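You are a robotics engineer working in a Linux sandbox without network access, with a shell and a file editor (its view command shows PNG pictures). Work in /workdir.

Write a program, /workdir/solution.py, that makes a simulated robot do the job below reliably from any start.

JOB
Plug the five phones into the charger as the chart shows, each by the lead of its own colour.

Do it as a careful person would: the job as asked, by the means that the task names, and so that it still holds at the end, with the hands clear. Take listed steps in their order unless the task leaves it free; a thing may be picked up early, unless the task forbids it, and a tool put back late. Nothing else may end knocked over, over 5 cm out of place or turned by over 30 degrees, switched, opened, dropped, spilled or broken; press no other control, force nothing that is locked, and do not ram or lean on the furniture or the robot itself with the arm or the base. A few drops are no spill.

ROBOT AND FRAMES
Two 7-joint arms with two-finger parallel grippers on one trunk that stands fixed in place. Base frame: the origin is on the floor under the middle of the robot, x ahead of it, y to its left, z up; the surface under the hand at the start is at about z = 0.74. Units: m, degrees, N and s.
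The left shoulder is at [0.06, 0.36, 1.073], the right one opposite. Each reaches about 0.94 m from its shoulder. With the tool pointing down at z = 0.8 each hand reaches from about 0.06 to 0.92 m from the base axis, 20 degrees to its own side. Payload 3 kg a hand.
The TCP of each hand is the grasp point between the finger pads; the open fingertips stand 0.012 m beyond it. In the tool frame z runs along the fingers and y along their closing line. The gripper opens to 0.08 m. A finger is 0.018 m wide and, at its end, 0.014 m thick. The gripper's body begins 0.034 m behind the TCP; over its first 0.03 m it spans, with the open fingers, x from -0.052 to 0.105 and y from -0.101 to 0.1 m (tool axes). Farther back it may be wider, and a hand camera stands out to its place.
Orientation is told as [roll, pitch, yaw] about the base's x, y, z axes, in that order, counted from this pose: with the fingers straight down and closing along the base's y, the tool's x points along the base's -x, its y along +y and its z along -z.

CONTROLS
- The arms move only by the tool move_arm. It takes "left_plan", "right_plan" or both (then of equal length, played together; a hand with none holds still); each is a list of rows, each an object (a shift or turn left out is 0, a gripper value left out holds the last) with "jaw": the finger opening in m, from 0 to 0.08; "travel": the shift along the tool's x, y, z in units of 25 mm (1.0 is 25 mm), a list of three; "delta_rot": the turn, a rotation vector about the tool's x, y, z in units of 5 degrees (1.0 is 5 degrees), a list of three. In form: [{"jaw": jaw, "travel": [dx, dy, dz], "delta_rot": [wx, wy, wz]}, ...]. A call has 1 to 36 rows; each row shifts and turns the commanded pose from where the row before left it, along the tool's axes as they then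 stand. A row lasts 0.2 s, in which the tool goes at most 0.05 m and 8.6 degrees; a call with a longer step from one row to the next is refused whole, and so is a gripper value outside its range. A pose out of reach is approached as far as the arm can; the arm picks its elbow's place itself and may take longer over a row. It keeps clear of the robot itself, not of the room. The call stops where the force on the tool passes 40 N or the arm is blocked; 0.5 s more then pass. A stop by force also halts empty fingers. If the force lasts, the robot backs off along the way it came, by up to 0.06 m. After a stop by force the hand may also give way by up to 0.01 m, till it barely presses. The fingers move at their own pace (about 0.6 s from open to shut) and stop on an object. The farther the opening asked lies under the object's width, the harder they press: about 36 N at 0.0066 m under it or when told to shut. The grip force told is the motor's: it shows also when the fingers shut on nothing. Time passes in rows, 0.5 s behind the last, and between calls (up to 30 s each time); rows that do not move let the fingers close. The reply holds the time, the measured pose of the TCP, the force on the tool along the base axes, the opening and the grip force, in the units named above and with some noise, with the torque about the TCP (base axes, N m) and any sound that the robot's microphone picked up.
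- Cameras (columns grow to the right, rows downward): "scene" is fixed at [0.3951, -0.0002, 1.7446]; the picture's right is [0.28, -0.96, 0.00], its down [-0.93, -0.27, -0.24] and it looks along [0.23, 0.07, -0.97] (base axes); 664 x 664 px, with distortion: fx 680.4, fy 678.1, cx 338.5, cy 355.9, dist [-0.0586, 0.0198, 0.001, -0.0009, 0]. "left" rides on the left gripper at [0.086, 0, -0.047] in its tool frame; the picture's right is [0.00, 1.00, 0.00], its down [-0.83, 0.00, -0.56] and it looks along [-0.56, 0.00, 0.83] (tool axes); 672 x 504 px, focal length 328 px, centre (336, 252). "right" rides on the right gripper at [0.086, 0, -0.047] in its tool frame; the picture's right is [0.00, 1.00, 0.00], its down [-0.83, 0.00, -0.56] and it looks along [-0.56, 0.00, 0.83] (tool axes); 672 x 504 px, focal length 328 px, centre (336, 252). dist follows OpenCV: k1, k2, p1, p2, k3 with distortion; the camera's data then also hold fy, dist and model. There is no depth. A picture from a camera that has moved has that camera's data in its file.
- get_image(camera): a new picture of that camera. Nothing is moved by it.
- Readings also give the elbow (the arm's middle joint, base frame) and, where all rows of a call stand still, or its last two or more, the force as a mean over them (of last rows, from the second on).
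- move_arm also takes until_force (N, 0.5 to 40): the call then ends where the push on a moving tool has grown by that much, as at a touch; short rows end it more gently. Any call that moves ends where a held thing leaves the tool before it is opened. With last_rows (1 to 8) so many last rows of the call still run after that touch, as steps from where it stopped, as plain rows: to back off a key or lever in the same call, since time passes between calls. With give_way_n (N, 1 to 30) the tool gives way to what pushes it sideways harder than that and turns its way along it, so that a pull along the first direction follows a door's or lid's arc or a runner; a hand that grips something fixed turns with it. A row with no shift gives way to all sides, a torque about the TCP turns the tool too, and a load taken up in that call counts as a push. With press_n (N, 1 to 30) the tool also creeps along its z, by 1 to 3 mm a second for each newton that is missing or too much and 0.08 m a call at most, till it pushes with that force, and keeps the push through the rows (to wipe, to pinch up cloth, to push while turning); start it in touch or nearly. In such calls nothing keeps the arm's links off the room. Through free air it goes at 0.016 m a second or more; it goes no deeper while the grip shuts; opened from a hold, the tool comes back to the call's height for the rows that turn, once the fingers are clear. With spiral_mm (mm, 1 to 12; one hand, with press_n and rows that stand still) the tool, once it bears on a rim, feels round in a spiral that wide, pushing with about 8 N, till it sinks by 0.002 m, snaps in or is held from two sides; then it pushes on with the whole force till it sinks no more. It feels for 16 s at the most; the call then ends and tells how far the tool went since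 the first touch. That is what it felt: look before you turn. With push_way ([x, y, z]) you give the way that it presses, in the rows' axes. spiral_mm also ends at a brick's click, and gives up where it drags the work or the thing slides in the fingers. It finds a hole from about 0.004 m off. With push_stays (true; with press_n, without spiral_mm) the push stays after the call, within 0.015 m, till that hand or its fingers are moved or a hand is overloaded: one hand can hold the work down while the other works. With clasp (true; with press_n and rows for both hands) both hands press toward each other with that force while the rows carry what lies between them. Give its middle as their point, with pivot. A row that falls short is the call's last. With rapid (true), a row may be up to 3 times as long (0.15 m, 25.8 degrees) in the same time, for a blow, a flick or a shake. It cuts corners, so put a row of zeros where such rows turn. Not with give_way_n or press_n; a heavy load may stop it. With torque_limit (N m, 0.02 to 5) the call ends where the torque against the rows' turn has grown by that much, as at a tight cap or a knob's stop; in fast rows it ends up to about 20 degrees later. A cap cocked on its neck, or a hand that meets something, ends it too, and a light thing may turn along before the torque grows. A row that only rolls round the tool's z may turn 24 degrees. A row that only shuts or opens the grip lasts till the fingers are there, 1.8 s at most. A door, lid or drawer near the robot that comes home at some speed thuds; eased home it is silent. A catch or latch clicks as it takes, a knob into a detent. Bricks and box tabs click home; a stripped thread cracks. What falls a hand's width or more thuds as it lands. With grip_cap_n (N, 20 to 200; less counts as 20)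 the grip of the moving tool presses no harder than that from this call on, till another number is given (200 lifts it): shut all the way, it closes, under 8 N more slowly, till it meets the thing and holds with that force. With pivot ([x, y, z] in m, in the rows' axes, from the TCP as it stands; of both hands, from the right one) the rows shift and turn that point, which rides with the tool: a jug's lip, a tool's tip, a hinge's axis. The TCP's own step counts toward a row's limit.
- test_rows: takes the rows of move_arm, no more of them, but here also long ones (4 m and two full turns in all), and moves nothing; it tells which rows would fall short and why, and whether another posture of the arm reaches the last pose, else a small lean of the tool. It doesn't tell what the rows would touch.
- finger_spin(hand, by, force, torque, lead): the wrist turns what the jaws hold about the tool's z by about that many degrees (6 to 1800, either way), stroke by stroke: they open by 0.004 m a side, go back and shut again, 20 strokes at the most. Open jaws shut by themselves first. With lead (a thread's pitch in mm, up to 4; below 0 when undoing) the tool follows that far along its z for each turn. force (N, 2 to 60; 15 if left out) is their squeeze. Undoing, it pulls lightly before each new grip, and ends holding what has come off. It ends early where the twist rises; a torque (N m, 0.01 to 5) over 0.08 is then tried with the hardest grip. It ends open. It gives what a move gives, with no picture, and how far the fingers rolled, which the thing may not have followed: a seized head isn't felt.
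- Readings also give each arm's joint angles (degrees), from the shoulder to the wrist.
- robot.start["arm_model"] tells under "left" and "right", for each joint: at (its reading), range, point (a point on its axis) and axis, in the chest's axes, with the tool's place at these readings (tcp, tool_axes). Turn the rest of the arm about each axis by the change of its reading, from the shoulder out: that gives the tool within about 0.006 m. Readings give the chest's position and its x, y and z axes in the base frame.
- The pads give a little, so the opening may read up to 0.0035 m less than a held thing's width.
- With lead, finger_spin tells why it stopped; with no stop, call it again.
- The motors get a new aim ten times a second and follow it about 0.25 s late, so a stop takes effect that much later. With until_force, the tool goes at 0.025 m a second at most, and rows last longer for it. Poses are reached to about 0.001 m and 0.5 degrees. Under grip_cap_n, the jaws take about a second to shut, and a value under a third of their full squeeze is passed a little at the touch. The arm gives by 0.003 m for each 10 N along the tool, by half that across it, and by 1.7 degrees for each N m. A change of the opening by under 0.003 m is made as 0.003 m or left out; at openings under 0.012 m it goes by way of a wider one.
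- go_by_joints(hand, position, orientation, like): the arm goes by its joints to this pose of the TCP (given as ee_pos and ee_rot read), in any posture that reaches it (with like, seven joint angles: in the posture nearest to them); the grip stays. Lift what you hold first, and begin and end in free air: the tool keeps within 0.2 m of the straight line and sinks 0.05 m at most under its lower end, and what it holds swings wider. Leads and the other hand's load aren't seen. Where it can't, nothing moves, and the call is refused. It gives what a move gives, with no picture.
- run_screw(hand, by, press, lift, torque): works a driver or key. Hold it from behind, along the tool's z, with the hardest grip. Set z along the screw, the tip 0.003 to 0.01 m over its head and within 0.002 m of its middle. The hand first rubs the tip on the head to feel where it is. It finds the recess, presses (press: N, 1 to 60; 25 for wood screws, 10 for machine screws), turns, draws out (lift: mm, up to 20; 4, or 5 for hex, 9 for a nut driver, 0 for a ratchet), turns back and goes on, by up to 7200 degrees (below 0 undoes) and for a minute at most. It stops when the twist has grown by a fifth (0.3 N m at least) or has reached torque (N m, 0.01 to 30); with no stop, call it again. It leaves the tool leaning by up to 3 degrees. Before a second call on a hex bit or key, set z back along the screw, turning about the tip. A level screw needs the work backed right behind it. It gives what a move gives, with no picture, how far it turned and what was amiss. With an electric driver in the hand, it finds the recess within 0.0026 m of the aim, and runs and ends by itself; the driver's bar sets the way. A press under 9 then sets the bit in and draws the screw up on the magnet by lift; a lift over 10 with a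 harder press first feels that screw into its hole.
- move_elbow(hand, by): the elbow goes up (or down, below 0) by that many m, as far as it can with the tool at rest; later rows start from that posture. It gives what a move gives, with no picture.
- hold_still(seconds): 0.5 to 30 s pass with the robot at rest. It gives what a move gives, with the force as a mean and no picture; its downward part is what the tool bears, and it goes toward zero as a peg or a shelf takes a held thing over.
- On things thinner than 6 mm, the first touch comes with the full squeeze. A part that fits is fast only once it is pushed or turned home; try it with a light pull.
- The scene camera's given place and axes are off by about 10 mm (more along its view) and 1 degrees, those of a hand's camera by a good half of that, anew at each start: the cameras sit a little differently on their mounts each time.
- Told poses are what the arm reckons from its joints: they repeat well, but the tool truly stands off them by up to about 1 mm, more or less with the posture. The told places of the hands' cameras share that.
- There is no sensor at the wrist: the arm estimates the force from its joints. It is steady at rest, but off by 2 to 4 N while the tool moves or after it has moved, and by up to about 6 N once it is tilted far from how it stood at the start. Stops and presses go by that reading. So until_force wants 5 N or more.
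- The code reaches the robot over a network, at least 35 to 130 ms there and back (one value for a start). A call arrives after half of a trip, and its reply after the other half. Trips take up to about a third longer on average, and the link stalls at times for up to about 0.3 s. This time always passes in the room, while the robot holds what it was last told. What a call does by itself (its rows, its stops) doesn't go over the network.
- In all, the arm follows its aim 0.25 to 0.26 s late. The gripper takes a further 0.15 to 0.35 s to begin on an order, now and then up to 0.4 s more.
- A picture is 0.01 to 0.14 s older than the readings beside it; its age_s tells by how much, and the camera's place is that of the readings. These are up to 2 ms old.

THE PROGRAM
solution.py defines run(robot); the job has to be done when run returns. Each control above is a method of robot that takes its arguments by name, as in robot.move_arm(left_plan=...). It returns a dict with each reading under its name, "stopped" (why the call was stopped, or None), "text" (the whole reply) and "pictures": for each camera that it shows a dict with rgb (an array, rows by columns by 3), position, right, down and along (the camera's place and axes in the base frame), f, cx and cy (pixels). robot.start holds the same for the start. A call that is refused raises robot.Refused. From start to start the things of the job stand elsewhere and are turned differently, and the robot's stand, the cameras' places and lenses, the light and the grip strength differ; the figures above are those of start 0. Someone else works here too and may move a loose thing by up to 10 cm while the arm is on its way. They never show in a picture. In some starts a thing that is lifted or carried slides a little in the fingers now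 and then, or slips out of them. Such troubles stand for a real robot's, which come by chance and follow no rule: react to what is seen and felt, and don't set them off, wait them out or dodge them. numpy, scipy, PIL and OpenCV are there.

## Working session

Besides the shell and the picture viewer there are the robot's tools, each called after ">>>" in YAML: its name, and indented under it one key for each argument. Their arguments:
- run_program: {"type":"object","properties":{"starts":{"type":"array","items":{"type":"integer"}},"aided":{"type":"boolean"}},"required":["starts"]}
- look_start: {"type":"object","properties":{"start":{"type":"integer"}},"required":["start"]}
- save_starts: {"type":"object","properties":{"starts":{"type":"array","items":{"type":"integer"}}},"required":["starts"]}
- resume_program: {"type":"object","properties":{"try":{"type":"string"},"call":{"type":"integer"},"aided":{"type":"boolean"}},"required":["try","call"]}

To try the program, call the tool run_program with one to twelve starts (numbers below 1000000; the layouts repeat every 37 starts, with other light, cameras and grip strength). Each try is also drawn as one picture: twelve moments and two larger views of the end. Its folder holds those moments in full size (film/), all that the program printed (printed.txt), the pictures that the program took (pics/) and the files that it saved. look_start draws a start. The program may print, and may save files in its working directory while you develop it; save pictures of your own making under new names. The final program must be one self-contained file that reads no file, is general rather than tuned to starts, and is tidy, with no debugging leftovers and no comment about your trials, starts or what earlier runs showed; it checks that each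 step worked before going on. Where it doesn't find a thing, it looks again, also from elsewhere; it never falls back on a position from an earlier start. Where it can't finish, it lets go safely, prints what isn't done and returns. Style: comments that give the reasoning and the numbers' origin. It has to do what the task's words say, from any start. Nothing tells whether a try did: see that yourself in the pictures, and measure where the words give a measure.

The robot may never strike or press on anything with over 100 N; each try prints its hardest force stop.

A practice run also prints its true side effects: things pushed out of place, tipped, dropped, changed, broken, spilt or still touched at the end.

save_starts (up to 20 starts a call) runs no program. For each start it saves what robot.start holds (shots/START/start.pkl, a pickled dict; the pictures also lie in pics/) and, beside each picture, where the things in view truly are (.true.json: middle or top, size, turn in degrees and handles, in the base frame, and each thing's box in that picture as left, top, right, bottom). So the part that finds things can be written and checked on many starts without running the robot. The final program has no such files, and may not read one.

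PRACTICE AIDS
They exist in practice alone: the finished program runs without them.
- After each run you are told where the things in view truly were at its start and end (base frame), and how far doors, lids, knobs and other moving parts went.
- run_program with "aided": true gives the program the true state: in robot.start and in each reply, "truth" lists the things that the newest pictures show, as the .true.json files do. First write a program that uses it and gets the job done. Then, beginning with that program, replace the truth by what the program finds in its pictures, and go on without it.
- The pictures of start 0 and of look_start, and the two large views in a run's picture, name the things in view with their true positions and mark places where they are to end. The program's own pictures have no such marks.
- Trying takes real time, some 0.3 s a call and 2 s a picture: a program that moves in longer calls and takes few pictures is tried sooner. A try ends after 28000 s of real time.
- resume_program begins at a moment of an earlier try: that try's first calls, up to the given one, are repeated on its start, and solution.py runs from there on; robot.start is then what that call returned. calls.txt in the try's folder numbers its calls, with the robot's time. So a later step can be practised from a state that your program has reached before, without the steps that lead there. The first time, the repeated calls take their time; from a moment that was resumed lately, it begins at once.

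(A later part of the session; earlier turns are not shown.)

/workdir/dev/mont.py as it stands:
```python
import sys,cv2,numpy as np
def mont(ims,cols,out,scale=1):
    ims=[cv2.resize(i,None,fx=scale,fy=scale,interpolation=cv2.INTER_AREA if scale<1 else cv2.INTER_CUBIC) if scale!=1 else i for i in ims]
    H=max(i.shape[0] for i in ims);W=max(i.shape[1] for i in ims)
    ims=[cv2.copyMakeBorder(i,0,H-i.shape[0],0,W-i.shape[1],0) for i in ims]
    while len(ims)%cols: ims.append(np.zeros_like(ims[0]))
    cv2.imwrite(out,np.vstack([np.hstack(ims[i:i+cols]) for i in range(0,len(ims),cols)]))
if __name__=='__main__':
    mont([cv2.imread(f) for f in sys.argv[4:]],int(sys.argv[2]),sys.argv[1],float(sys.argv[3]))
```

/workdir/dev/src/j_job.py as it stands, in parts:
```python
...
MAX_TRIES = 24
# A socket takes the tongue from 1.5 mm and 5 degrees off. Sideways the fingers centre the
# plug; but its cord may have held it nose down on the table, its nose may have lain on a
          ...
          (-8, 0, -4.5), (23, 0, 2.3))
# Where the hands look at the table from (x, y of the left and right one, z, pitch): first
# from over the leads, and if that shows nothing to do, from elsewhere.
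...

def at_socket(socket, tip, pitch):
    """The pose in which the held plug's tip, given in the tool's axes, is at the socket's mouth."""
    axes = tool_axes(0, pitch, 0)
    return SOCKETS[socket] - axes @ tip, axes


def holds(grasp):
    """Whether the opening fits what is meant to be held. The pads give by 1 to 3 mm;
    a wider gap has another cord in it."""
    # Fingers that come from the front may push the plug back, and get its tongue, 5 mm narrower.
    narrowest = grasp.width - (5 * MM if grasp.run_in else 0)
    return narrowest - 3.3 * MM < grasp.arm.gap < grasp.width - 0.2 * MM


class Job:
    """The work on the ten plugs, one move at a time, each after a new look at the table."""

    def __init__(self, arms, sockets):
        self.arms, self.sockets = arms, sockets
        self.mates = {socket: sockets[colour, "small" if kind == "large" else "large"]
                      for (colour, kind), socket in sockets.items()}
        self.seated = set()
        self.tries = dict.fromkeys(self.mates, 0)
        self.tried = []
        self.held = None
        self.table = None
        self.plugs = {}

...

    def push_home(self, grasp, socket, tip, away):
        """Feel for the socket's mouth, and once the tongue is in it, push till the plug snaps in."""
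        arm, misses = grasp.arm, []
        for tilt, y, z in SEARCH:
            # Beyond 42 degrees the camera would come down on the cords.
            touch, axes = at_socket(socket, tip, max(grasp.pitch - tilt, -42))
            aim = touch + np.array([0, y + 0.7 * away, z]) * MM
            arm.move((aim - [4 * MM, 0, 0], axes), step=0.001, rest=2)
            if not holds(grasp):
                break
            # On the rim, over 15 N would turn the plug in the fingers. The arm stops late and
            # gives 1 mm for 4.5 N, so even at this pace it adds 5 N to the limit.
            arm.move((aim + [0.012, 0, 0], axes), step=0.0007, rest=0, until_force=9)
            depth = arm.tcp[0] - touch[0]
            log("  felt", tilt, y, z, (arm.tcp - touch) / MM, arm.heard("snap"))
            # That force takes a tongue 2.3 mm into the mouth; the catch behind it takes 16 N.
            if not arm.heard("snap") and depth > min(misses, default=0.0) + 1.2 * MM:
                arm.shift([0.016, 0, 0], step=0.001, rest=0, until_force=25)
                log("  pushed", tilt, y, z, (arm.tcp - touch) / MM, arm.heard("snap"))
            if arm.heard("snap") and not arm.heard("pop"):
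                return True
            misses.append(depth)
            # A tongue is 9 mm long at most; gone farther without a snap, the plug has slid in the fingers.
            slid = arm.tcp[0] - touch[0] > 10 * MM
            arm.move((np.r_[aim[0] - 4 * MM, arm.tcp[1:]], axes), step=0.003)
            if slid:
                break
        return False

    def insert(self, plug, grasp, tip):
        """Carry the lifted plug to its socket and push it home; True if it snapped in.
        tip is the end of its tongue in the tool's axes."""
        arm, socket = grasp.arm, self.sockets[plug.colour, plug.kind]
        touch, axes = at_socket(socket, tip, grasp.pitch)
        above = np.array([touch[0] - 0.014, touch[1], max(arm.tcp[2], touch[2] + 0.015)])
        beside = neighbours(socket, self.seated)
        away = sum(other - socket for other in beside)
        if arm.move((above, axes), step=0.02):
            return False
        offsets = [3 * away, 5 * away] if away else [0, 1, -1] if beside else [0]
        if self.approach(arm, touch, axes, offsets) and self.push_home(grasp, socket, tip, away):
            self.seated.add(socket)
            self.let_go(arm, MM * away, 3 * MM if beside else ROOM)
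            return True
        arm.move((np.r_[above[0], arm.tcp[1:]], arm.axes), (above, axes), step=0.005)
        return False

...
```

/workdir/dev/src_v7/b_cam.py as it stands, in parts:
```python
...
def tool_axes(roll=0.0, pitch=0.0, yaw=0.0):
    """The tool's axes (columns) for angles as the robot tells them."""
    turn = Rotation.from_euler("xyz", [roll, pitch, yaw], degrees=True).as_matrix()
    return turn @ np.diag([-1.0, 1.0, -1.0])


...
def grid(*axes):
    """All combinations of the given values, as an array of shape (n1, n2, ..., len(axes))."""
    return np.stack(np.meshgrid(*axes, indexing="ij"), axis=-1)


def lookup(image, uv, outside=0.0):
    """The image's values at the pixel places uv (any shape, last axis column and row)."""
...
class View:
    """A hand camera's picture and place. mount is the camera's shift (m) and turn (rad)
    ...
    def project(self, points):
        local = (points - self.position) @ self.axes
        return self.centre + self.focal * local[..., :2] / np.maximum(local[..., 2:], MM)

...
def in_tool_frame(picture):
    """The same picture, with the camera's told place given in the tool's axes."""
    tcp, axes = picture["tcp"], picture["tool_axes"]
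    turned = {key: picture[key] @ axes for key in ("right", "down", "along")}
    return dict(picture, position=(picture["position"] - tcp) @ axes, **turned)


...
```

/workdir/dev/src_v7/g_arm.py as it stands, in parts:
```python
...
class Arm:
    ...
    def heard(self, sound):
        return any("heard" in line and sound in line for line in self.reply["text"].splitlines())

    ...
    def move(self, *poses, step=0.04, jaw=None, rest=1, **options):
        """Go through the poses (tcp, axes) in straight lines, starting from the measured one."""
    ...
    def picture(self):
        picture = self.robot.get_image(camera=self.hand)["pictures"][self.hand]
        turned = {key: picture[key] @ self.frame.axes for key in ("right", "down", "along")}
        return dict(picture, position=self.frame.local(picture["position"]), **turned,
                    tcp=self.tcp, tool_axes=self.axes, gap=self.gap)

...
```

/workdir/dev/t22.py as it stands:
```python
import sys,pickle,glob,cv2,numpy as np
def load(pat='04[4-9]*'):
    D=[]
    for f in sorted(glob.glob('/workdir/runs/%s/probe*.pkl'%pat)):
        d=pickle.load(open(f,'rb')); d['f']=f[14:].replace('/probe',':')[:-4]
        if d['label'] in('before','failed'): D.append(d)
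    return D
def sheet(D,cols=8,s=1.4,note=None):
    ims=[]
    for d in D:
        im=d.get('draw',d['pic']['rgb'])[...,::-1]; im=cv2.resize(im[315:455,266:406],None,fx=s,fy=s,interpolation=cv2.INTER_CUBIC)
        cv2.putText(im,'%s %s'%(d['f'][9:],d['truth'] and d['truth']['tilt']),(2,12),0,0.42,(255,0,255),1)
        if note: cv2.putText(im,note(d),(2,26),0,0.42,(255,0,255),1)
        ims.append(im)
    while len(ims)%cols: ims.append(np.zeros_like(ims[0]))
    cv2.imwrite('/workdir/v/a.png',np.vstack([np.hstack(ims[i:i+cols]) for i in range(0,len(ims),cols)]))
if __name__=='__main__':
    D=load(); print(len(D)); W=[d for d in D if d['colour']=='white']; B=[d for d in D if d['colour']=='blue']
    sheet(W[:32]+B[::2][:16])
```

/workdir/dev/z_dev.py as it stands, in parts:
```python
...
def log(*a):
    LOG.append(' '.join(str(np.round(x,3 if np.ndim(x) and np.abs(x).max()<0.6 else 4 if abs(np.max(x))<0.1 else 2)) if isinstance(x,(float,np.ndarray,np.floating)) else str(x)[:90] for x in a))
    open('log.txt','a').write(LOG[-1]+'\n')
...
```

```bash
cd /workdir/dev; cat > t24.py <<'E'
from lib import *
from t22 import load,sheet
D=[d for d in load() if d['tip'] is not None]
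import collections
for d in D[:148:3]:
    ax=tool_axes(0,d['grasp'][0],0)
    t=ax@d['tip']; p=d['pic']
    print(d['f'],d['colour'],d['truth'] and d['truth']['tilt'],d['grasp'][:2],(t/MM).round(1),((p['tcp']+p['tool_axes']@d['tip'])/MM).round(1))
E
python3 t24.py
```

```text
044_start0:002 red 91 (np.int64(0), 0.0012) [24.3  0.  -9. ] [-3.7 60.8 33.6]
044_start0:007 red 90 (np.int64(0), 0.0044) [ 30.4   0.  -11.8] [-3.5 58.8 36. ]
044_start0:012 yellow 92 (-10, 0.0044) [ 32.2   0.  -13.4] [-4.  -1.5 33.4]
044_start0:017 yellow 107 (-10, 0.0044) [ 32.6   0.  -14.2] [-5.2  1.2 32.7]
044_start0:022 green 82 (np.int64(-18), 0.0012) [ 27.9   0.  -10.4] [-4.  32.6 31.6]
044_start0:029 blue 90 (-10, 0.0012) [ 26.2   0.  -10.6] [ -3.8 -57.3  35.1]
044_start0:034 blue 90 (np.int64(-18), 0.0012) [ 27.7   0.  -12. ] [ -3.7 -61.9  34.4]
044_start0:039 white 110 (-10, 0.0012) [ 26.5   0.  -10.9] [ -4.  -32.4  34.7]
044_start118:002 red 92 (np.int64(8), 0.0012) [ 22.5   0.  -10.4] [-3.8 57.4 36.1]
044_start118:007 red 90 (np.int64(-10), 0.0012) [26.5  0.  -9.9] [-3.8 62.9 34.1]
044_start118:012 yellow 105 (np.int64(-10), 0.0044) [ 31.8   0.  -13.9] [-4.1 -0.1 36. ]
044_start118:017 yellow 122 (np.int64(8), 0.0044) [ 28.3   0.  -13. ] [-3.8  2.  33. ]
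044_start118:024 green 91 (np.int64(0), 0.0012) [24.4  0.  -9.4] [-4.  27.3 36.5]
044_start118:029 blue 76 (np.int64(-25), 0.0012) [ 35.1   0.  -11.7] [ -4.1 -62.5  29.4]
044_start118:034 blue 90 (np.int64(-18), 0.0044) [ 33.3   0.  -14.2] [ -3.8 -62.   36.1]
044_start118:039 white 107 (np.int64(-10), 0.0044) [ 31.8   0.  -13.4] [ -4.3 -30.2  34.1]
044_start118:044 white 123 (np.int64(8), 0.0012) [22.9  0.  -9.5] [ -4.1 -30.1  33.1]
044_start37:006 red 97 (np.int64(-18), 0.0012) [ 27.5   0.  -10.5] [-4.3 59.8 32.3]
044_start37:011 yellow 94 (np.int64(-10), 0.0044) [ 32.6   0.  -12.9] [-3.5 -0.5 36. ]
044_start37:016 yellow 105 (-10, 0.0012) [ 26.2   0.  -10.5] [-4.1 -2.5 34.7]
044_start37:021 green 81 (np.int64(-18), 0.0044) [ 34.3   0.  -14.3] [-4.  31.9 31.9]
044_start37:028 blue 90 (-10, 0.0044) [ 32.3   0.  -13.7] [ -4.1 -62.   35.3]
044_start37:033 blue 105 (-10, 0.0012) [ 26.    0.  -10.6] [ -3.8 -59.9  34.5]
044_start37:040 white 90 (np.int64(-10), 0.0044) [ 32.    0.  -13.7] [ -3.8 -32.1  33.4]
044_start44:003 red 108 (np.int64(8), 0.0012) [ 22.1   0.  -10.1] [-4.  57.4 34.1]
044_start44:008 red 100 (np.int64(0), 0.0044) [ 29.7   0.  -12.7] [-3.8 57.7 33.3]
044_start44:013 yellow 90 (np.int64(-25), 0.0012) [ 36.    0.  -11.5] [-4.1  2.9 35.5]
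044_start44:018 yellow 115 (np.int64(0), 0.0044) [ 30.    0.  -11.8] [-3.6 -3.2 35.3]
044_start44:025 green 90 (np.int64(-10), 0.0044) [ 32.4   0.  -14.1] [-4.9 27.9 36. ]
044_start44:030 blue 100 (np.int64(0), 0.0044) [ 29.9   0.  -12.1] [ -3.3 -56.9  36.2]
044_start44:035 blue 91 (np.int64(-25), 0.0012) [ 29.4   0.  -11.9] [ -3.6 -57.6  35.8]
044_start44:042 white 90 (np.int64(8), 0.0044) [ 28.4   0.  -12.9] [ -3.8 -27.   34.1]
044_start7:002 red 90 (np.int64(8), 0.0044) [ 28.8   0.  -13.1] [-3.4 60.3 36.1]
044_start7:007 red 90 (-10, 0.0044) [ 32.    0.  -13.5] [-4.1 60.4 35.2]
044_start7:012 yellow 102 (np.int64(0), 0.0044) [ 30.7   0.  -11.6] [-4.1 -2.6 36.3]
044_start7:017 yellow 108 (np.int64(8), 0.0044) [ 28.7   0.  -12.9] [-3.9  1.6 36.6]
044_start7:022 green 90 (np.int64(-25), 0.0012) [ 34.8   0.  -12.1] [-3.9 29.4 34. ]
044_start7:027 green 115 (np.int64(0), 0.0044) [ 29.9   0.  -12.8] [-4.6 30.4 34.8]
044_start7:032 blue 83 (np.int64(-18), 0.0044) [ 33.2   0.  -14.1] [ -4.4 -63.   32.7]
044_start7:037 blue 114 (np.int64(0), 0.0044) [ 29.3   0.  -12.2] [ -4.  -56.3  33.4]
044_start7:042 white 123 (np.int64(8), 0.0044) [ 28.2   0.  -13.7] [ -4.1 -27.2  33.8]
044_start81:002 red 90 (np.int64(0), 0.0012) [23.6  0.  -8.7] [-3.9 62.  36.7]
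044_start81:007 red 90 (np.int64(0), 0.0044) [ 30.7   0.  -12.5] [-3.7 59.4 32.4]
044_start81:012 yellow 75 (np.int64(-25), 0.0012) [ 29.4   0.  -11.7] [-4.4  1.2 28.5]
044_start81:017 yellow 90 (np.int64(-25), 0.0012) [ 29.4   0.  -11.2] [-5.  -0.5 33.4]
044_start81:022 green 123 (np.int64(8), 0.0044) [ 28.4   0.  -13.7] [-4.3 28.4 35. ]
044_start81:029 blue 91 (-10, 0.0012) [ 26.1   0.  -11. ] [ -4.1 -62.   36.6]
044_start81:034 blue 105 (np.int64(-10), 0.0044) [ 32.1   0.  -14.2] [ -4.  -61.5  35.6]
044_start81:039 white 83 (np.int64(-18), 0.0044) [ 34.    0.  -14.8] [ -4.  -31.9  33.3]
044_start81:044 white 123 (np.int64(8), 0.0012) [ 22.4   0.  -10.4] [ -3.4 -33.3  35.7]
```

```bash
cd /workdir/dev; cat > t23.py <<'E'
from lib import *
from t22 import load,sheet
def profile(d,delta):
    view=View(in_tool_frame(d['pic']),d['mount']); gp=d['grasp'][0]
    ax=tool_axes(0,gp,0); fwd,up=ax[0],ax[2]   # world x and z in tool axes
    edge=d['tip']-0.009*fwd+0.0045*up
    pinch=np.array([0,0,0.008]); R=Rotation.from_rotvec([0,np.radians(delta),0]).as_matrix()
    e2=pinch+R@(edge-pinch)
    zs=np.arange(-4,4.01,0.25)
    pts=e2+zs[:,None,None]*MM*up+np.arange(-5,5.1,0.5)[None,:,None]*MM*np.array([0,1,0])
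    return zs,np.median(lookup(view.rgb.max(axis=2).astype(np.float32),view.project(pts)),axis=1),(e2-edge)@up/MM
if __name__=='__main__':
    D=[d for d in load() if d['tip'] is not None and d['label']=='before']
    L=[d for d in D if d['truth'] and abs(d['truth']['tilt']-90)<=3]
    print(len(D),len(L))
    for a,b,c,e in ((-2,-1,0.5,2.0),(-2.5,-1.5,0.5,2.5),(-2,-1,1,2.5),(-1.5,-1,1,2)):
      print(a,b,c,e)
      for delta in (-20,-14,-9,-5,0,5,9,14,20):
        R=[];dz=[]
        for d in L:
            zs,p,z=profile(d,delta); dz.append(z)
            R.append(p[(zs>=a)&(zs<=b)].min()/max(p[(zs>=c)&(zs<=e)].min(),1))
        R=np.array(R); print('  ',delta,'dz %.1f'%np.mean(dz),np.percentile(R,[0,5,25,50,75,95,100]).round(2),'pass1.4 %.2f'%np.mean(R>1.4))
E
python3 t23.py
```

```text
148 58
-2 -1 0.5 2.0
   -20 dz 6.6 [0.21 0.41 0.76 0.85 0.95 1.73 3.67] pass1.4 0.09
   -14 dz 4.7 [0.29 0.55 0.73 0.83 0.94 1.33 2.93] pass1.4 0.05
   -9 dz 3.0 [0.16 0.4  0.6  0.81 0.88 1.39 2.96] pass1.4 0.05
   -5 dz 1.7 [0.41 0.45 0.81 0.95 1.67 2.4  4.96] pass1.4 0.33
   0 dz 0.0 [ 1.47  2.33  2.87  3.93  5.61 10.74 15.83] pass1.4 1.00
   5 dz -1.7 [0.31 0.53 1.29 1.83 3.   5.81 9.64] pass1.4 0.72
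   9 dz -3.0 [0.43 0.58 0.71 0.88 1.13 1.69 4.46] pass1.4 0.10
   14 dz -4.7 [0.59 0.79 0.88 0.95 1.16 1.35 1.63] pass1.4 0.03
   20 dz -6.7 [0.81 0.85 0.92 1.03 1.14 1.28 1.45] pass1.4 0.02
-2.5 -1.5 0.5 2.5
   -20 dz 6.6 [0.35 0.55 0.76 0.86 0.95 1.71 8.91] pass1.4 0.07
   -14 dz 4.7 [0.24 0.56 0.72 0.81 0.92 1.3  3.04] pass1.4 0.05
   -9 dz 3.0 [0.16 0.37 0.61 0.8  1.   1.84 3.75] pass1.4 0.14
   -5 dz 1.7 [0.36 0.48 1.03 2.06 2.68 4.24 6.45] pass1.4 0.64
   0 dz 0.0 [ 1.63  2.25  3.14  4.01  5.22 10.93 15.94] pass1.4 1.00
   5 dz -1.7 [0.82 1.16 1.7  2.66 3.73 8.37 9.57] pass1.4 0.90
   9 dz -3.0 [0.43 0.58 0.74 0.98 1.44 3.11 4.35] pass1.4 0.28
   14 dz -4.7 [0.57 0.78 0.87 0.96 1.2  1.41 2.11] pass1.4 0.05
   20 dz -6.7 [0.75 0.85 0.93 1.06 1.15 1.43 1.5 ] pass1.4 0.09
-2 -1 1 2.5
   -20 dz 6.6 [ 0.23  0.37  0.77  0.86  0.97  1.66 11.16] pass1.4 0.07
   -14 dz 4.7 [0.43 0.55 0.73 0.82 0.91 1.25 2.93] pass1.4 0.03
   -9 dz 3.0 [0.16 0.38 0.62 0.77 0.84 1.39 3.29] pass1.4 0.05
   -5 dz 1.7 [0.41 0.42 0.78 0.92 1.51 2.65 3.32] pass1.4 0.29
   0 dz 0.0 [ 1.09  2.23  3.    3.9   5.04 10.35 14.83] pass1.4 0.98
   5 dz -1.7 [0.79 1.1  1.78 2.69 4.07 9.4  9.99] pass1.4 0.91
   9 dz -3.0 [0.41 0.53 0.7  0.99 1.35 3.25 4.46] pass1.4 0.24
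   14 dz -4.7 [0.54 0.65 0.85 0.95 1.13 1.4  2.11] pass1.4 0.05
   20 dz -6.7 [0.78 0.82 0.91 1.02 1.14 1.34 1.45] pass1.4 0.03
-1.5 -1 1 2
   -20 dz 6.6 [0.22 0.26 0.76 0.88 0.99 1.56 4.89] pass1.4 0.07
   -14 dz 4.7 [0.29 0.5  0.77 0.86 0.96 1.57 2.93] pass1.4 0.12
   -9 dz 3.0 [0.38 0.42 0.71 0.81 0.87 1.64 2.96] pass1.4 0.09
   -5 dz 1.7 [0.41 0.45 0.81 0.94 1.51 2.27 3.32] pass1.4 0.29
   0 dz 0.0 [ 1.09  2.06  3.    3.97  5.06 10.36 14.83] pass1.4 0.98
   5 dz -1.7 [0.36 0.56 1.4  1.85 3.05 6.45 9.76] pass1.4 0.74
   9 dz -3.0 [0.44 0.54 0.71 0.87 1.15 1.69 4.48] pass1.4 0.10
   14 dz -4.7 [0.55 0.67 0.86 0.95 1.11 1.4  1.69] pass1.4 0.05
   20 dz -6.7 [0.8  0.85 0.92 1.02 1.13 1.3  1.45] pass1.4 0.02
```

```bash
cd /workdir/dev; python3 t20.py 029 | grep -v "^0\(4[0-9]\|5[0-9]\)" | cut -c1-260; ls ../runs | tail -30
```

```text
038_start129
038_start130
038_start131
038_start133
038_start134
039_start155
039_start158
039_start166
039_start167
039_start192
039_start203
040_start192
041_start158
042_start192
043_start158
044_start0
044_start118
044_start37
044_start44
044_start7
044_start81
045_start192
046_start192
047_start158
048_start192
049_start158
050_start192
051_start158
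052_start158
053_start158Traceback (most recent call last):
  File "/workdir/dev/t20.py", line 13, in <module>
    head=[l for l in ls if l.split()[0] in('red','green','blue','white','yellow')][0]
         ~~~~~~~~~~~~~~~~~~~~~~~~~~~~~~~~~~~~~~~~~~~~~~~~~~~~~~~~~~~~~~~~~~~~~~~~~^^^
IndexError: list index out of range
```

```bash
cd /workdir/dev; sed -i 's/if not (sys.argv\[1\]<=d.split(.\/.)\[-1\]\[:3\]): continue/if not (sys.argv[1]<=d.split("\/")[-1][:3]<=(sys.argv[2] if len(sys.argv)>2 else "999")): continue/' t20.py; python3 t20.py 029 039 | cut -c1-230
```

```text
('large', 0, False, True, True) 91
('large', 0, True, True, True) 1
('large', 1, True, False, False) 8
('large', 1, True, False, True) 25
('large', 1, True, True, True) 142
('large', 2, True, False, False) 3
('large', 2, True, False, True) 1
('large', 2, True, True, True) 30
('small', 0, False, False, False) 1
('small', 0, False, False, True) 1
('small', 0, False, True, True) 288
('small', 0, True, True, True) 15
029_start17 3 blue large 1 -10.0 4.4 0.3 yaw 59.25 0.97 (0,0,0)no2/0 (0,0,2)no3/1 (8,0,1.3)no2/1 (16,0,2.3)no2/1 (0,0,-2.5)no-0/-3 (0,1.5,0)no2/1 (0,-1.5,0)no0/1 (-8,0,-4.5)no-0/-5 (23,0,2.3)no1/1
030_start18 0 blue large 1 -10.0 4.4 0.1 yaw -52.25 0.96 (0,0,0)no3/0 (0,0,2)no4/2 (8,0,1.3)no4/2 (16,0,2.3)OK10/2
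031_start33 10 white large 1 -10.0 4.4 0.1 yaw 48.5 0.86 (0,0,0)no7/-3 (0,0,2)no7/1 (8,0,1.3)no10/-2 (16,0,2.3)no10/-1
031_start57 12 yellow large 1 -10.0 4.4 0.3 yaw 12.25 0.97 (0,0,0)no8/0 (0,0,2)no8/1 (8,0,1.3)OK10/1
031_start57 16 white large 1 -10.0 4.4 0.25 yaw 78.5 0.87 (0,0,0)no-0/0 (0,0,2)no3/1 (8,0,1.3)OK8/1
031_start60 0 red small 0 -10.0 1.2 0.0 yaw -24.5 0.96 (0,0,0)no6/-2 (0,0,2)no4/1 (8,0,1.3)no5/0 (16,0,2.3)no6/2 (0,0,-2.5)no6/-3 (0,1.5,0)no4/-0 (0,-1.5,0)no5/0 (-8,0,-4.5)no8/-4 (23,0,2.3)no6/2
032_start59 12 blue large 1 -10.0 4.4 0.16 yaw 62.25 0.97 (0,0,0)no1/0 (0,0,2)no5/1 (8,0,1.3)OK10/1
032_start60 12 blue large 1 -10.0 4.4 0.1 yaw -29.0 0.94 (0,0,0)no2/0 (0,0,2)no4/2 (8,0,1.3)no5/2 (16,0,2.3)OK10/3
032_start65 11 yellow large 2 -10.0 4.4 0.19 yaw -57.75 0.96 (0,0,0)no-1/-2 (0,0,2)OK9/0
032_start66 5 green small 0 -10.0 1.2 0.0 yaw 8.5 0.97 (0,0,0)no2/-0 (0,0,2)OK8/-0
032_start67 9 yellow large 1 -10.0 4.4 0.1 yaw -56.25 0.96 (0,0,0)no5/-0 (0,0,2)OK10/1
033_start39 7 white large 1 -10.0 4.4 0.1 yaw -1.5 0.85 (0,0,0)no11/-3
033_start41 18 red large 1 -25.0 4.4 0.3 yaw 72.25 0.97 (0,0,0)no3/0 (0,0,2)OK9/1
033_start42 15 red large 1 -10.0 4.4 0.1 yaw -63.75 0.97 (0,0,0)no-1/-1 (0,0,2)OK10/1
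033_start45 8 yellow large 1 -10.0 4.4 0.1 yaw -53.75 0.95 (0,0,0)no-0/-1 (0,0,2)no7/1 (8,0,1.3)no-0/0 (16,0,2.3)no2/1 (0,0,-2.5)no0/-4 (0,1.5,0)OK9/0
033_start45 11 white large 1 -10.0 4.4 0.1 yaw 69.0 0.87 (0,0,0)no6/1 (0,0,2)no7/0 (8,0,1.3)OK10/1
033_start45 12 blue large 1 -10.0 4.4 0.1 yaw -45.5 0.94 (0,0,0)no6/1 (0,0,2)no6/1 (8,0,1.3)OK11/2
034_start44 17 yellow large 1 -10.0 4.4 0.1 yaw -86.25 0.94 (0,0,0)no2/1 (0,0,2)no7/1 (8,0,1.3)OK10/1
036_start53 13 red large 1 -10.0 4.4 0.1 yaw -22.25 0.97 (0,0,0)no4/-0 (0,0,2)OK13/1
036_start56 13 white large 1 -10.0 4.4 0.64 yaw -1.5 0.87 (0,0,0)no5/0 (0,0,2)OK9/1
037_start94 12 white large 1 -10.0 4.4 0.1 yaw 35.25 0.87 (0,0,0)no6/0 (0,0,2)no5/1 (8,0,1.3)OK10/1
037_start94 15 red large 1 -10.0 4.4 0.1 yaw -37.0 0.97 (0,0,0)no-2/-3 (0,0,2)OK9/1
037_start97 17 blue large 1 -10.0 4.4 0.21 yaw 20.0 0.85 (0,0,0)no1/2 (0,0,2)no3/2 (8,0,1.3)no3/2 (16,0,2.3)OK8/2
038_start128 13 red large 1 -10.0 4.4 0.52 yaw -64.75 0.98 (0,0,0)no7/0 (0,0,2)OK10/1
038_start129 30 blue large 1 -10.0 4.4 0.1 yaw 53.75 0.95 (0,0,0)no3/2 (0,0,2)no4/2 (8,0,1.3)no6/2 (16,0,2.3)no1/3 (0,0,-2.5)no-2/-3 (0,1.5,0)no2/0 (0,-1.5,0)no3/2 (-8,0,-4.5)no2/-5 (23,0,2.3)no3/2
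038_start129 31 blue large 1 -10.0 4.4 1.1 yaw 23.75 0.96 (0,0,0)no3/1 (0,0,2)no5/3 (8,0,1.3)no7/2 (16,0,2.3)OK10/3
038_start130 13 white large 1 -10.0 4.4 0.68 yaw 1.5 0.87 (0,0,0)no2/0 (0,0,2)no3/1 (8,0,1.3)OK7/2
038_start131 15 white large 1 -10.0 4.4 0.25 yaw 80.75 0.91 (0,0,0)no-1/-0 (0,0,2)no2/2 (8,0,1.3)no2/1 (16,0,2.3)no7/2 (0,0,-2.5)no3/-1 (0,1.5,0)no4/1 (0,-1.5,0)no6/-0 (-8,0,-4.5)no2/-4 (23,0,2.3)no5/-1
038_start131 16 white large 1 -10.0 4.4 0.1 yaw 44.5 0.86 (0,0,0)no1/-0 (0,0,2)no3/2 (8,0,1.3)no5/1 (16,0,2.3)OK10/2
039_start155 12 red large 1 -10.0 4.4 0.1 yaw -12.25 0.96 (0,0,0)no-0/-1 (0,0,2)OK10/1
039_start158 15 yellow large 2 -10.0 4.4 0.1 yaw -53.75 0.95 (0,0,0)no8/-6 (0,0,2)no10/1 (8,0,1.3)no11/1
039_start158 16 yellow large 2 -10.0 4.4 0.1 yaw -36.5 0.96 (0,0,0)no6/-5 (0,0,2)no6/1 (8,0,1.3)no7/1 (16,0,2.3)no8/2 (0,0,-2.5)no6/-2 (0,1.5,0)no6/0 (0,-1.5,0)no6/-0 (-8,0,-4.5)no4/-5 (23,0,2.3)no10/1
039_start158 17 yellow large 2 -10.0 4.4 0.1 yaw -55.5 0.96 (0,0,0)no4/-5 (0,0,2)no4/1 (8,0,1.3)no6/0 (16,0,2.3)no16/-3
039_start166 10 blue large 1 -10.0 4.4 0.39 yaw -27.75 0.96 (0,0,0)no3/-0 (0,0,2)no6/1 (8,0,1.3)OK9/1
039_start166 13 green large 1 -10.0 4.4 0.1 yaw -47.75 0.95 (0,0,0)no1/-1 (0,0,2)OK10/1
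039_start167 15 blue large 1 -10.0 4.4 1.1 yaw 27.75 0.96 (0,0,0)no-1/-0 (0,0,2)no-1/2 (8,0,1.3)no2/0 (16,0,2.3)no1/1 (0,0,-2.5)no0/-3 (0,1.5,0)no-1/-2 (0,-1.5,0)no1/1 (-8,0,-4.5)no1/-5 (23,0,2.3)no2/2
039_start192 12 red large 1 -10.0 4.4 0.1 yaw -13.75 0.97 (0,0,0)no3/-1 (0,0,2)no4/1 (8,0,1.3)no5/2 (16,0,2.3)no8/-2 (0,0,-2.5)no6/-3 (0,1.5,0)no6/-1 (0,-1.5,0)no6/-0 (-8,0,-4.5)no5/-5 (23,0,2.3)no10/2
039_start192 13 red large 1 -10.0 4.4 0.1 yaw -27.0 0.97 (0,0,0)no6/-8 (0,0,2)no5/1 (8,0,1.3)no8/0 (16,0,2.3)no16/-4
039_start203 11 yellow large 1 -10.0 4.4 0.79 yaw -8.5 0.94 (0,0,0)no4/0 (0,0,2)OK9/1
[[ 5.0862 -0.8211 -1.4874]
 [ 8.603  -0.347  -0.977 ]
 [ 9.66    0.175  -0.295 ]
 [11.674   0.627   0.25  ]
 [14.2809  1.      0.55  ]]
```

```bash
cd /workdir/dev; python3 - <<'E'
import re
p='src/j_job.py'; s=open(p).read()
a=s.index('# A socket takes the tongue from'); b=s.index('# Where the hands look at the table from')
s=s[:a]+'''# A socket takes the tongue from 1.5 mm off. These aims are tried in turn (mm left, mm up):
# sideways the fingers centre the plug, so its height is the first thing in doubt.
SEARCH = ((0, 0), (0, 2), (0, -2), (1.5, 0), (-1.5, 0))
'''+s[b:]
a=s.index('def at_socket'); b=s.index('def holds(')
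s=s[:a]+s[b:]
a=s.index('class Job:')
s=s[:a]+'''def sits_level(arm, tip):
    """Whether a large plug that is held before the charger still sits in the fingers as it
    was taken. Its front edge then shows within 1 mm of its place; a turn of 5 degrees in
    the fingers shifts it by 1.7 mm."""
    view, shape = View(arm.picture(), arm.mount), SHAPES["large"]
    edge = arm.tcp + arm.axes @ tip + [-shape.tongue, 0, shape.height / 2]
    around = grid([0.0], np.arange(-5, 5.1, 0.5), np.arange(-2, 2.1, 0.25))[0] * MM
    light = np.median(lookup(view.rgb.max(axis=2).astype(np.float32), view.project(edge + around)), axis=0)
    # Even in the hand's shadow a plug is one and a half times as bright as the black charger.
    return light[:5].min() > 1.4 * light[10:].min()


'''+s[a:]
s=s.replace('''        self.tries = dict.fromkeys(self.mates, 0)
''','''        self.tries = dict.fromkeys(self.mates, 0)
        self.doubts = dict.fromkeys(self.mates, 0)
''')
a=s.index('    def push_home('); b=s.index('    def insert(')
s=s[:a]+'''    def fit_to_push(self, grasp, socket, tip):
        """Whether the plug is still held, and level: pushed askew against the charger, it would
        tip over in the fingers and kink its cord. As the light may be at fault, the picture
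        is heeded three times at most."""
        if socket < PORTS and self.doubts[socket] < 3 and not sits_level(grasp.arm, tip):
            log("  VETO")
            self.doubts[socket] += 1
            return False
        return holds(grasp)

    def push_home(self, grasp, socket, tip, away):
        """Push straight till the plug snaps in; if it stands on the rim, aim a little otherwise."""
        arm = grasp.arm
        touch, axes = at_socket(socket, tip, grasp.pitch)
        for y, z in SEARCH:
            aim = touch + np.array([0, y + 0.7 * away, z]) * MM
            arm.move((aim - [4 * MM, 0, 0], axes), step=0.001, rest=2)
            if not self.fit_to_push(grasp, socket, tip):
                break
            # The catch takes 16 N, and a finger may rub on a neighbour. The arm gives 1 mm for
            # 4.5 N and stops late, which even at this pace adds 6 N to the limit.
            arm.move((aim + [0.019, 0, 0], axes), step=0.001, rest=0, until_force=25)
            log("  pushed", 0, y, z, (arm.tcp - touch) / MM, arm.heard("snap"))
            if arm.heard("snap") and not arm.heard("pop"):
                return True
            # A tongue is 9 mm long at most; gone farther without a snap, the plug has slid in the fingers.
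            slid = arm.tcp[0] - touch[0] > 10 * MM
            arm.move((np.r_[aim[0] - 4 * MM, arm.tcp[1:]], axes), step=0.003)
            if slid:
                break
        return False

'''+s[b:]
s=s.replace('def holds(grasp):','''def at_socket(socket, tip, pitch):
    """The pose in which the held plug's tip, given in the tool's axes, is at the socket's mouth."""
    axes = tool_axes(0, pitch, 0)
    return SOCKETS[socket] - axes @ tip, axes


def holds(grasp):''')
open(p,'w').write(s)
E
cd ..; dev/mk.sh dev/z_dev.py dev/z_probe.py; diff dev/src_v7/j_job.py dev/src/j_job.py | head -120
```

```text
1661 solution.py
8,12c8,10
< # A socket takes the tongue from 1.5 mm and 5 degrees off. Sideways the fingers centre the
< # plug; but its cord may have held it nose down on the table, its nose may have lain on a
< # cord, or it may have slid. So these are tried in turn: degrees nose up, mm left, mm up.
< SEARCH = ((0, 0, 0), (0, 0, 2), (8, 0, 1.3), (16, 0, 2.3), (0, 0, -2.5), (0, 1.5, 0), (0, -1.5, 0),
<           (-8, 0, -4.5), (23, 0, 2.3))
---
> # A socket takes the tongue from 1.5 mm off. These aims are tried in turn (mm left, mm up):
> # sideways the fingers centre the plug, so its height is the first thing in doubt.
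> SEARCH = ((0, 0), (0, 2), (0, -2), (1.5, 0), (-1.5, 0))
33a32,43
> def sits_level(arm, tip):
>     """Whether a large plug that is held before the charger still sits in the fingers as it
>     was taken. Its front edge then shows within 1 mm of its place; a turn of 5 degrees in
>     the fingers shifts it by 1.7 mm."""
>     view, shape = View(arm.picture(), arm.mount), SHAPES["large"]
>     edge = arm.tcp + arm.axes @ tip + [-shape.tongue, 0, shape.height / 2]
>     around = grid([0.0], np.arange(-5, 5.1, 0.5), np.arange(-2, 2.1, 0.25))[0] * MM
>     light = np.median(lookup(view.rgb.max(axis=2).astype(np.float32), view.project(edge + around)), axis=0)
>     # Even in the hand's shadow a plug is one and a half times as bright as the black charger.
>     return light[:5].min() > 1.4 * light[10:].min()
> 
> 
42a53
>         self.doubts = dict.fromkeys(self.mates, 0)
174a186,190
>         if grasp.height == HIGH:
>             # A bent cord may hold a plug nose down or on edge. Pressed on the table, the plug
>             # turns level in the fingers.
>             arm.play([{}] * 10, press_n=12)
>             log("  levelled", (arm.tcp - tcp) / MM, arm.gap)
227a244,253
>     def fit_to_push(self, grasp, socket, tip):
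>         """Whether the plug is still held, and level: pushed askew against the charger, it would
>         tip over in the fingers and kink its cord. As the light may be at fault, the picture
>         is heeded three times at most."""
>         if socket < PORTS and self.doubts[socket] < 3 and not sits_level(grasp.arm, tip):
>             log("  VETO")
>             self.doubts[socket] += 1
>             return False
>         return holds(grasp)
> 
231,233c257,258
<         for tilt, y, z in SEARCH:
<             # Beyond 42 degrees the camera would come down on the cords.
<             touch, axes = at_socket(socket, tip, max(grasp.pitch - tilt, -42))
---
>         touch, axes = at_socket(socket, tip, grasp.pitch)
>         for y, z in SEARCH:
236c261
<             if not holds(grasp):
---
>             if not self.fit_to_push(grasp, socket, tip):
238,240c263,266
<             # The catch takes 13 N, and a finger that rubs on a neighbour as much again.
<             arm.move((aim + [0.025, 0, 0], axes), step=0.002, rest=0, until_force=27)
<             log("  pushed", tilt, y, z, (arm.tcp - touch) / MM, arm.heard("snap"))
---
>             # The catch takes 16 N, and a finger may rub on a neighbour. The arm gives 1 mm for
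>             # 4.5 N and stops late, which even at this pace adds 6 N to the limit.
>             arm.move((aim + [0.019, 0, 0], axes), step=0.001, rest=0, until_force=25)
>             log("  pushed", 0, y, z, (arm.tcp - touch) / MM, arm.heard("snap"))
269,270c295,296
<         """Ease the two neighbours of an empty port apart by 2 mm each, with the backs of
<         the fingers, so that the fingers can pass between them with the plug."""
---
>         """Ease the neighbours of an empty port aside by 2 mm, with the backs of the
>         fingers, so that the fingers can pass them with the plug."""
284,287c310,313
<         if due and grasp.width > CORD and len(neighbours(socket, self.seated)) == 2:
<             self.make_room(arm, socket)
<         elif len(neighbours(socket, self.seated)) == 2:
<             due = False
---
>         if neighbours(socket, self.seated):
>             due = due and grasp.width > CORD
>             if due:
>                 self.make_room(arm, socket)
```

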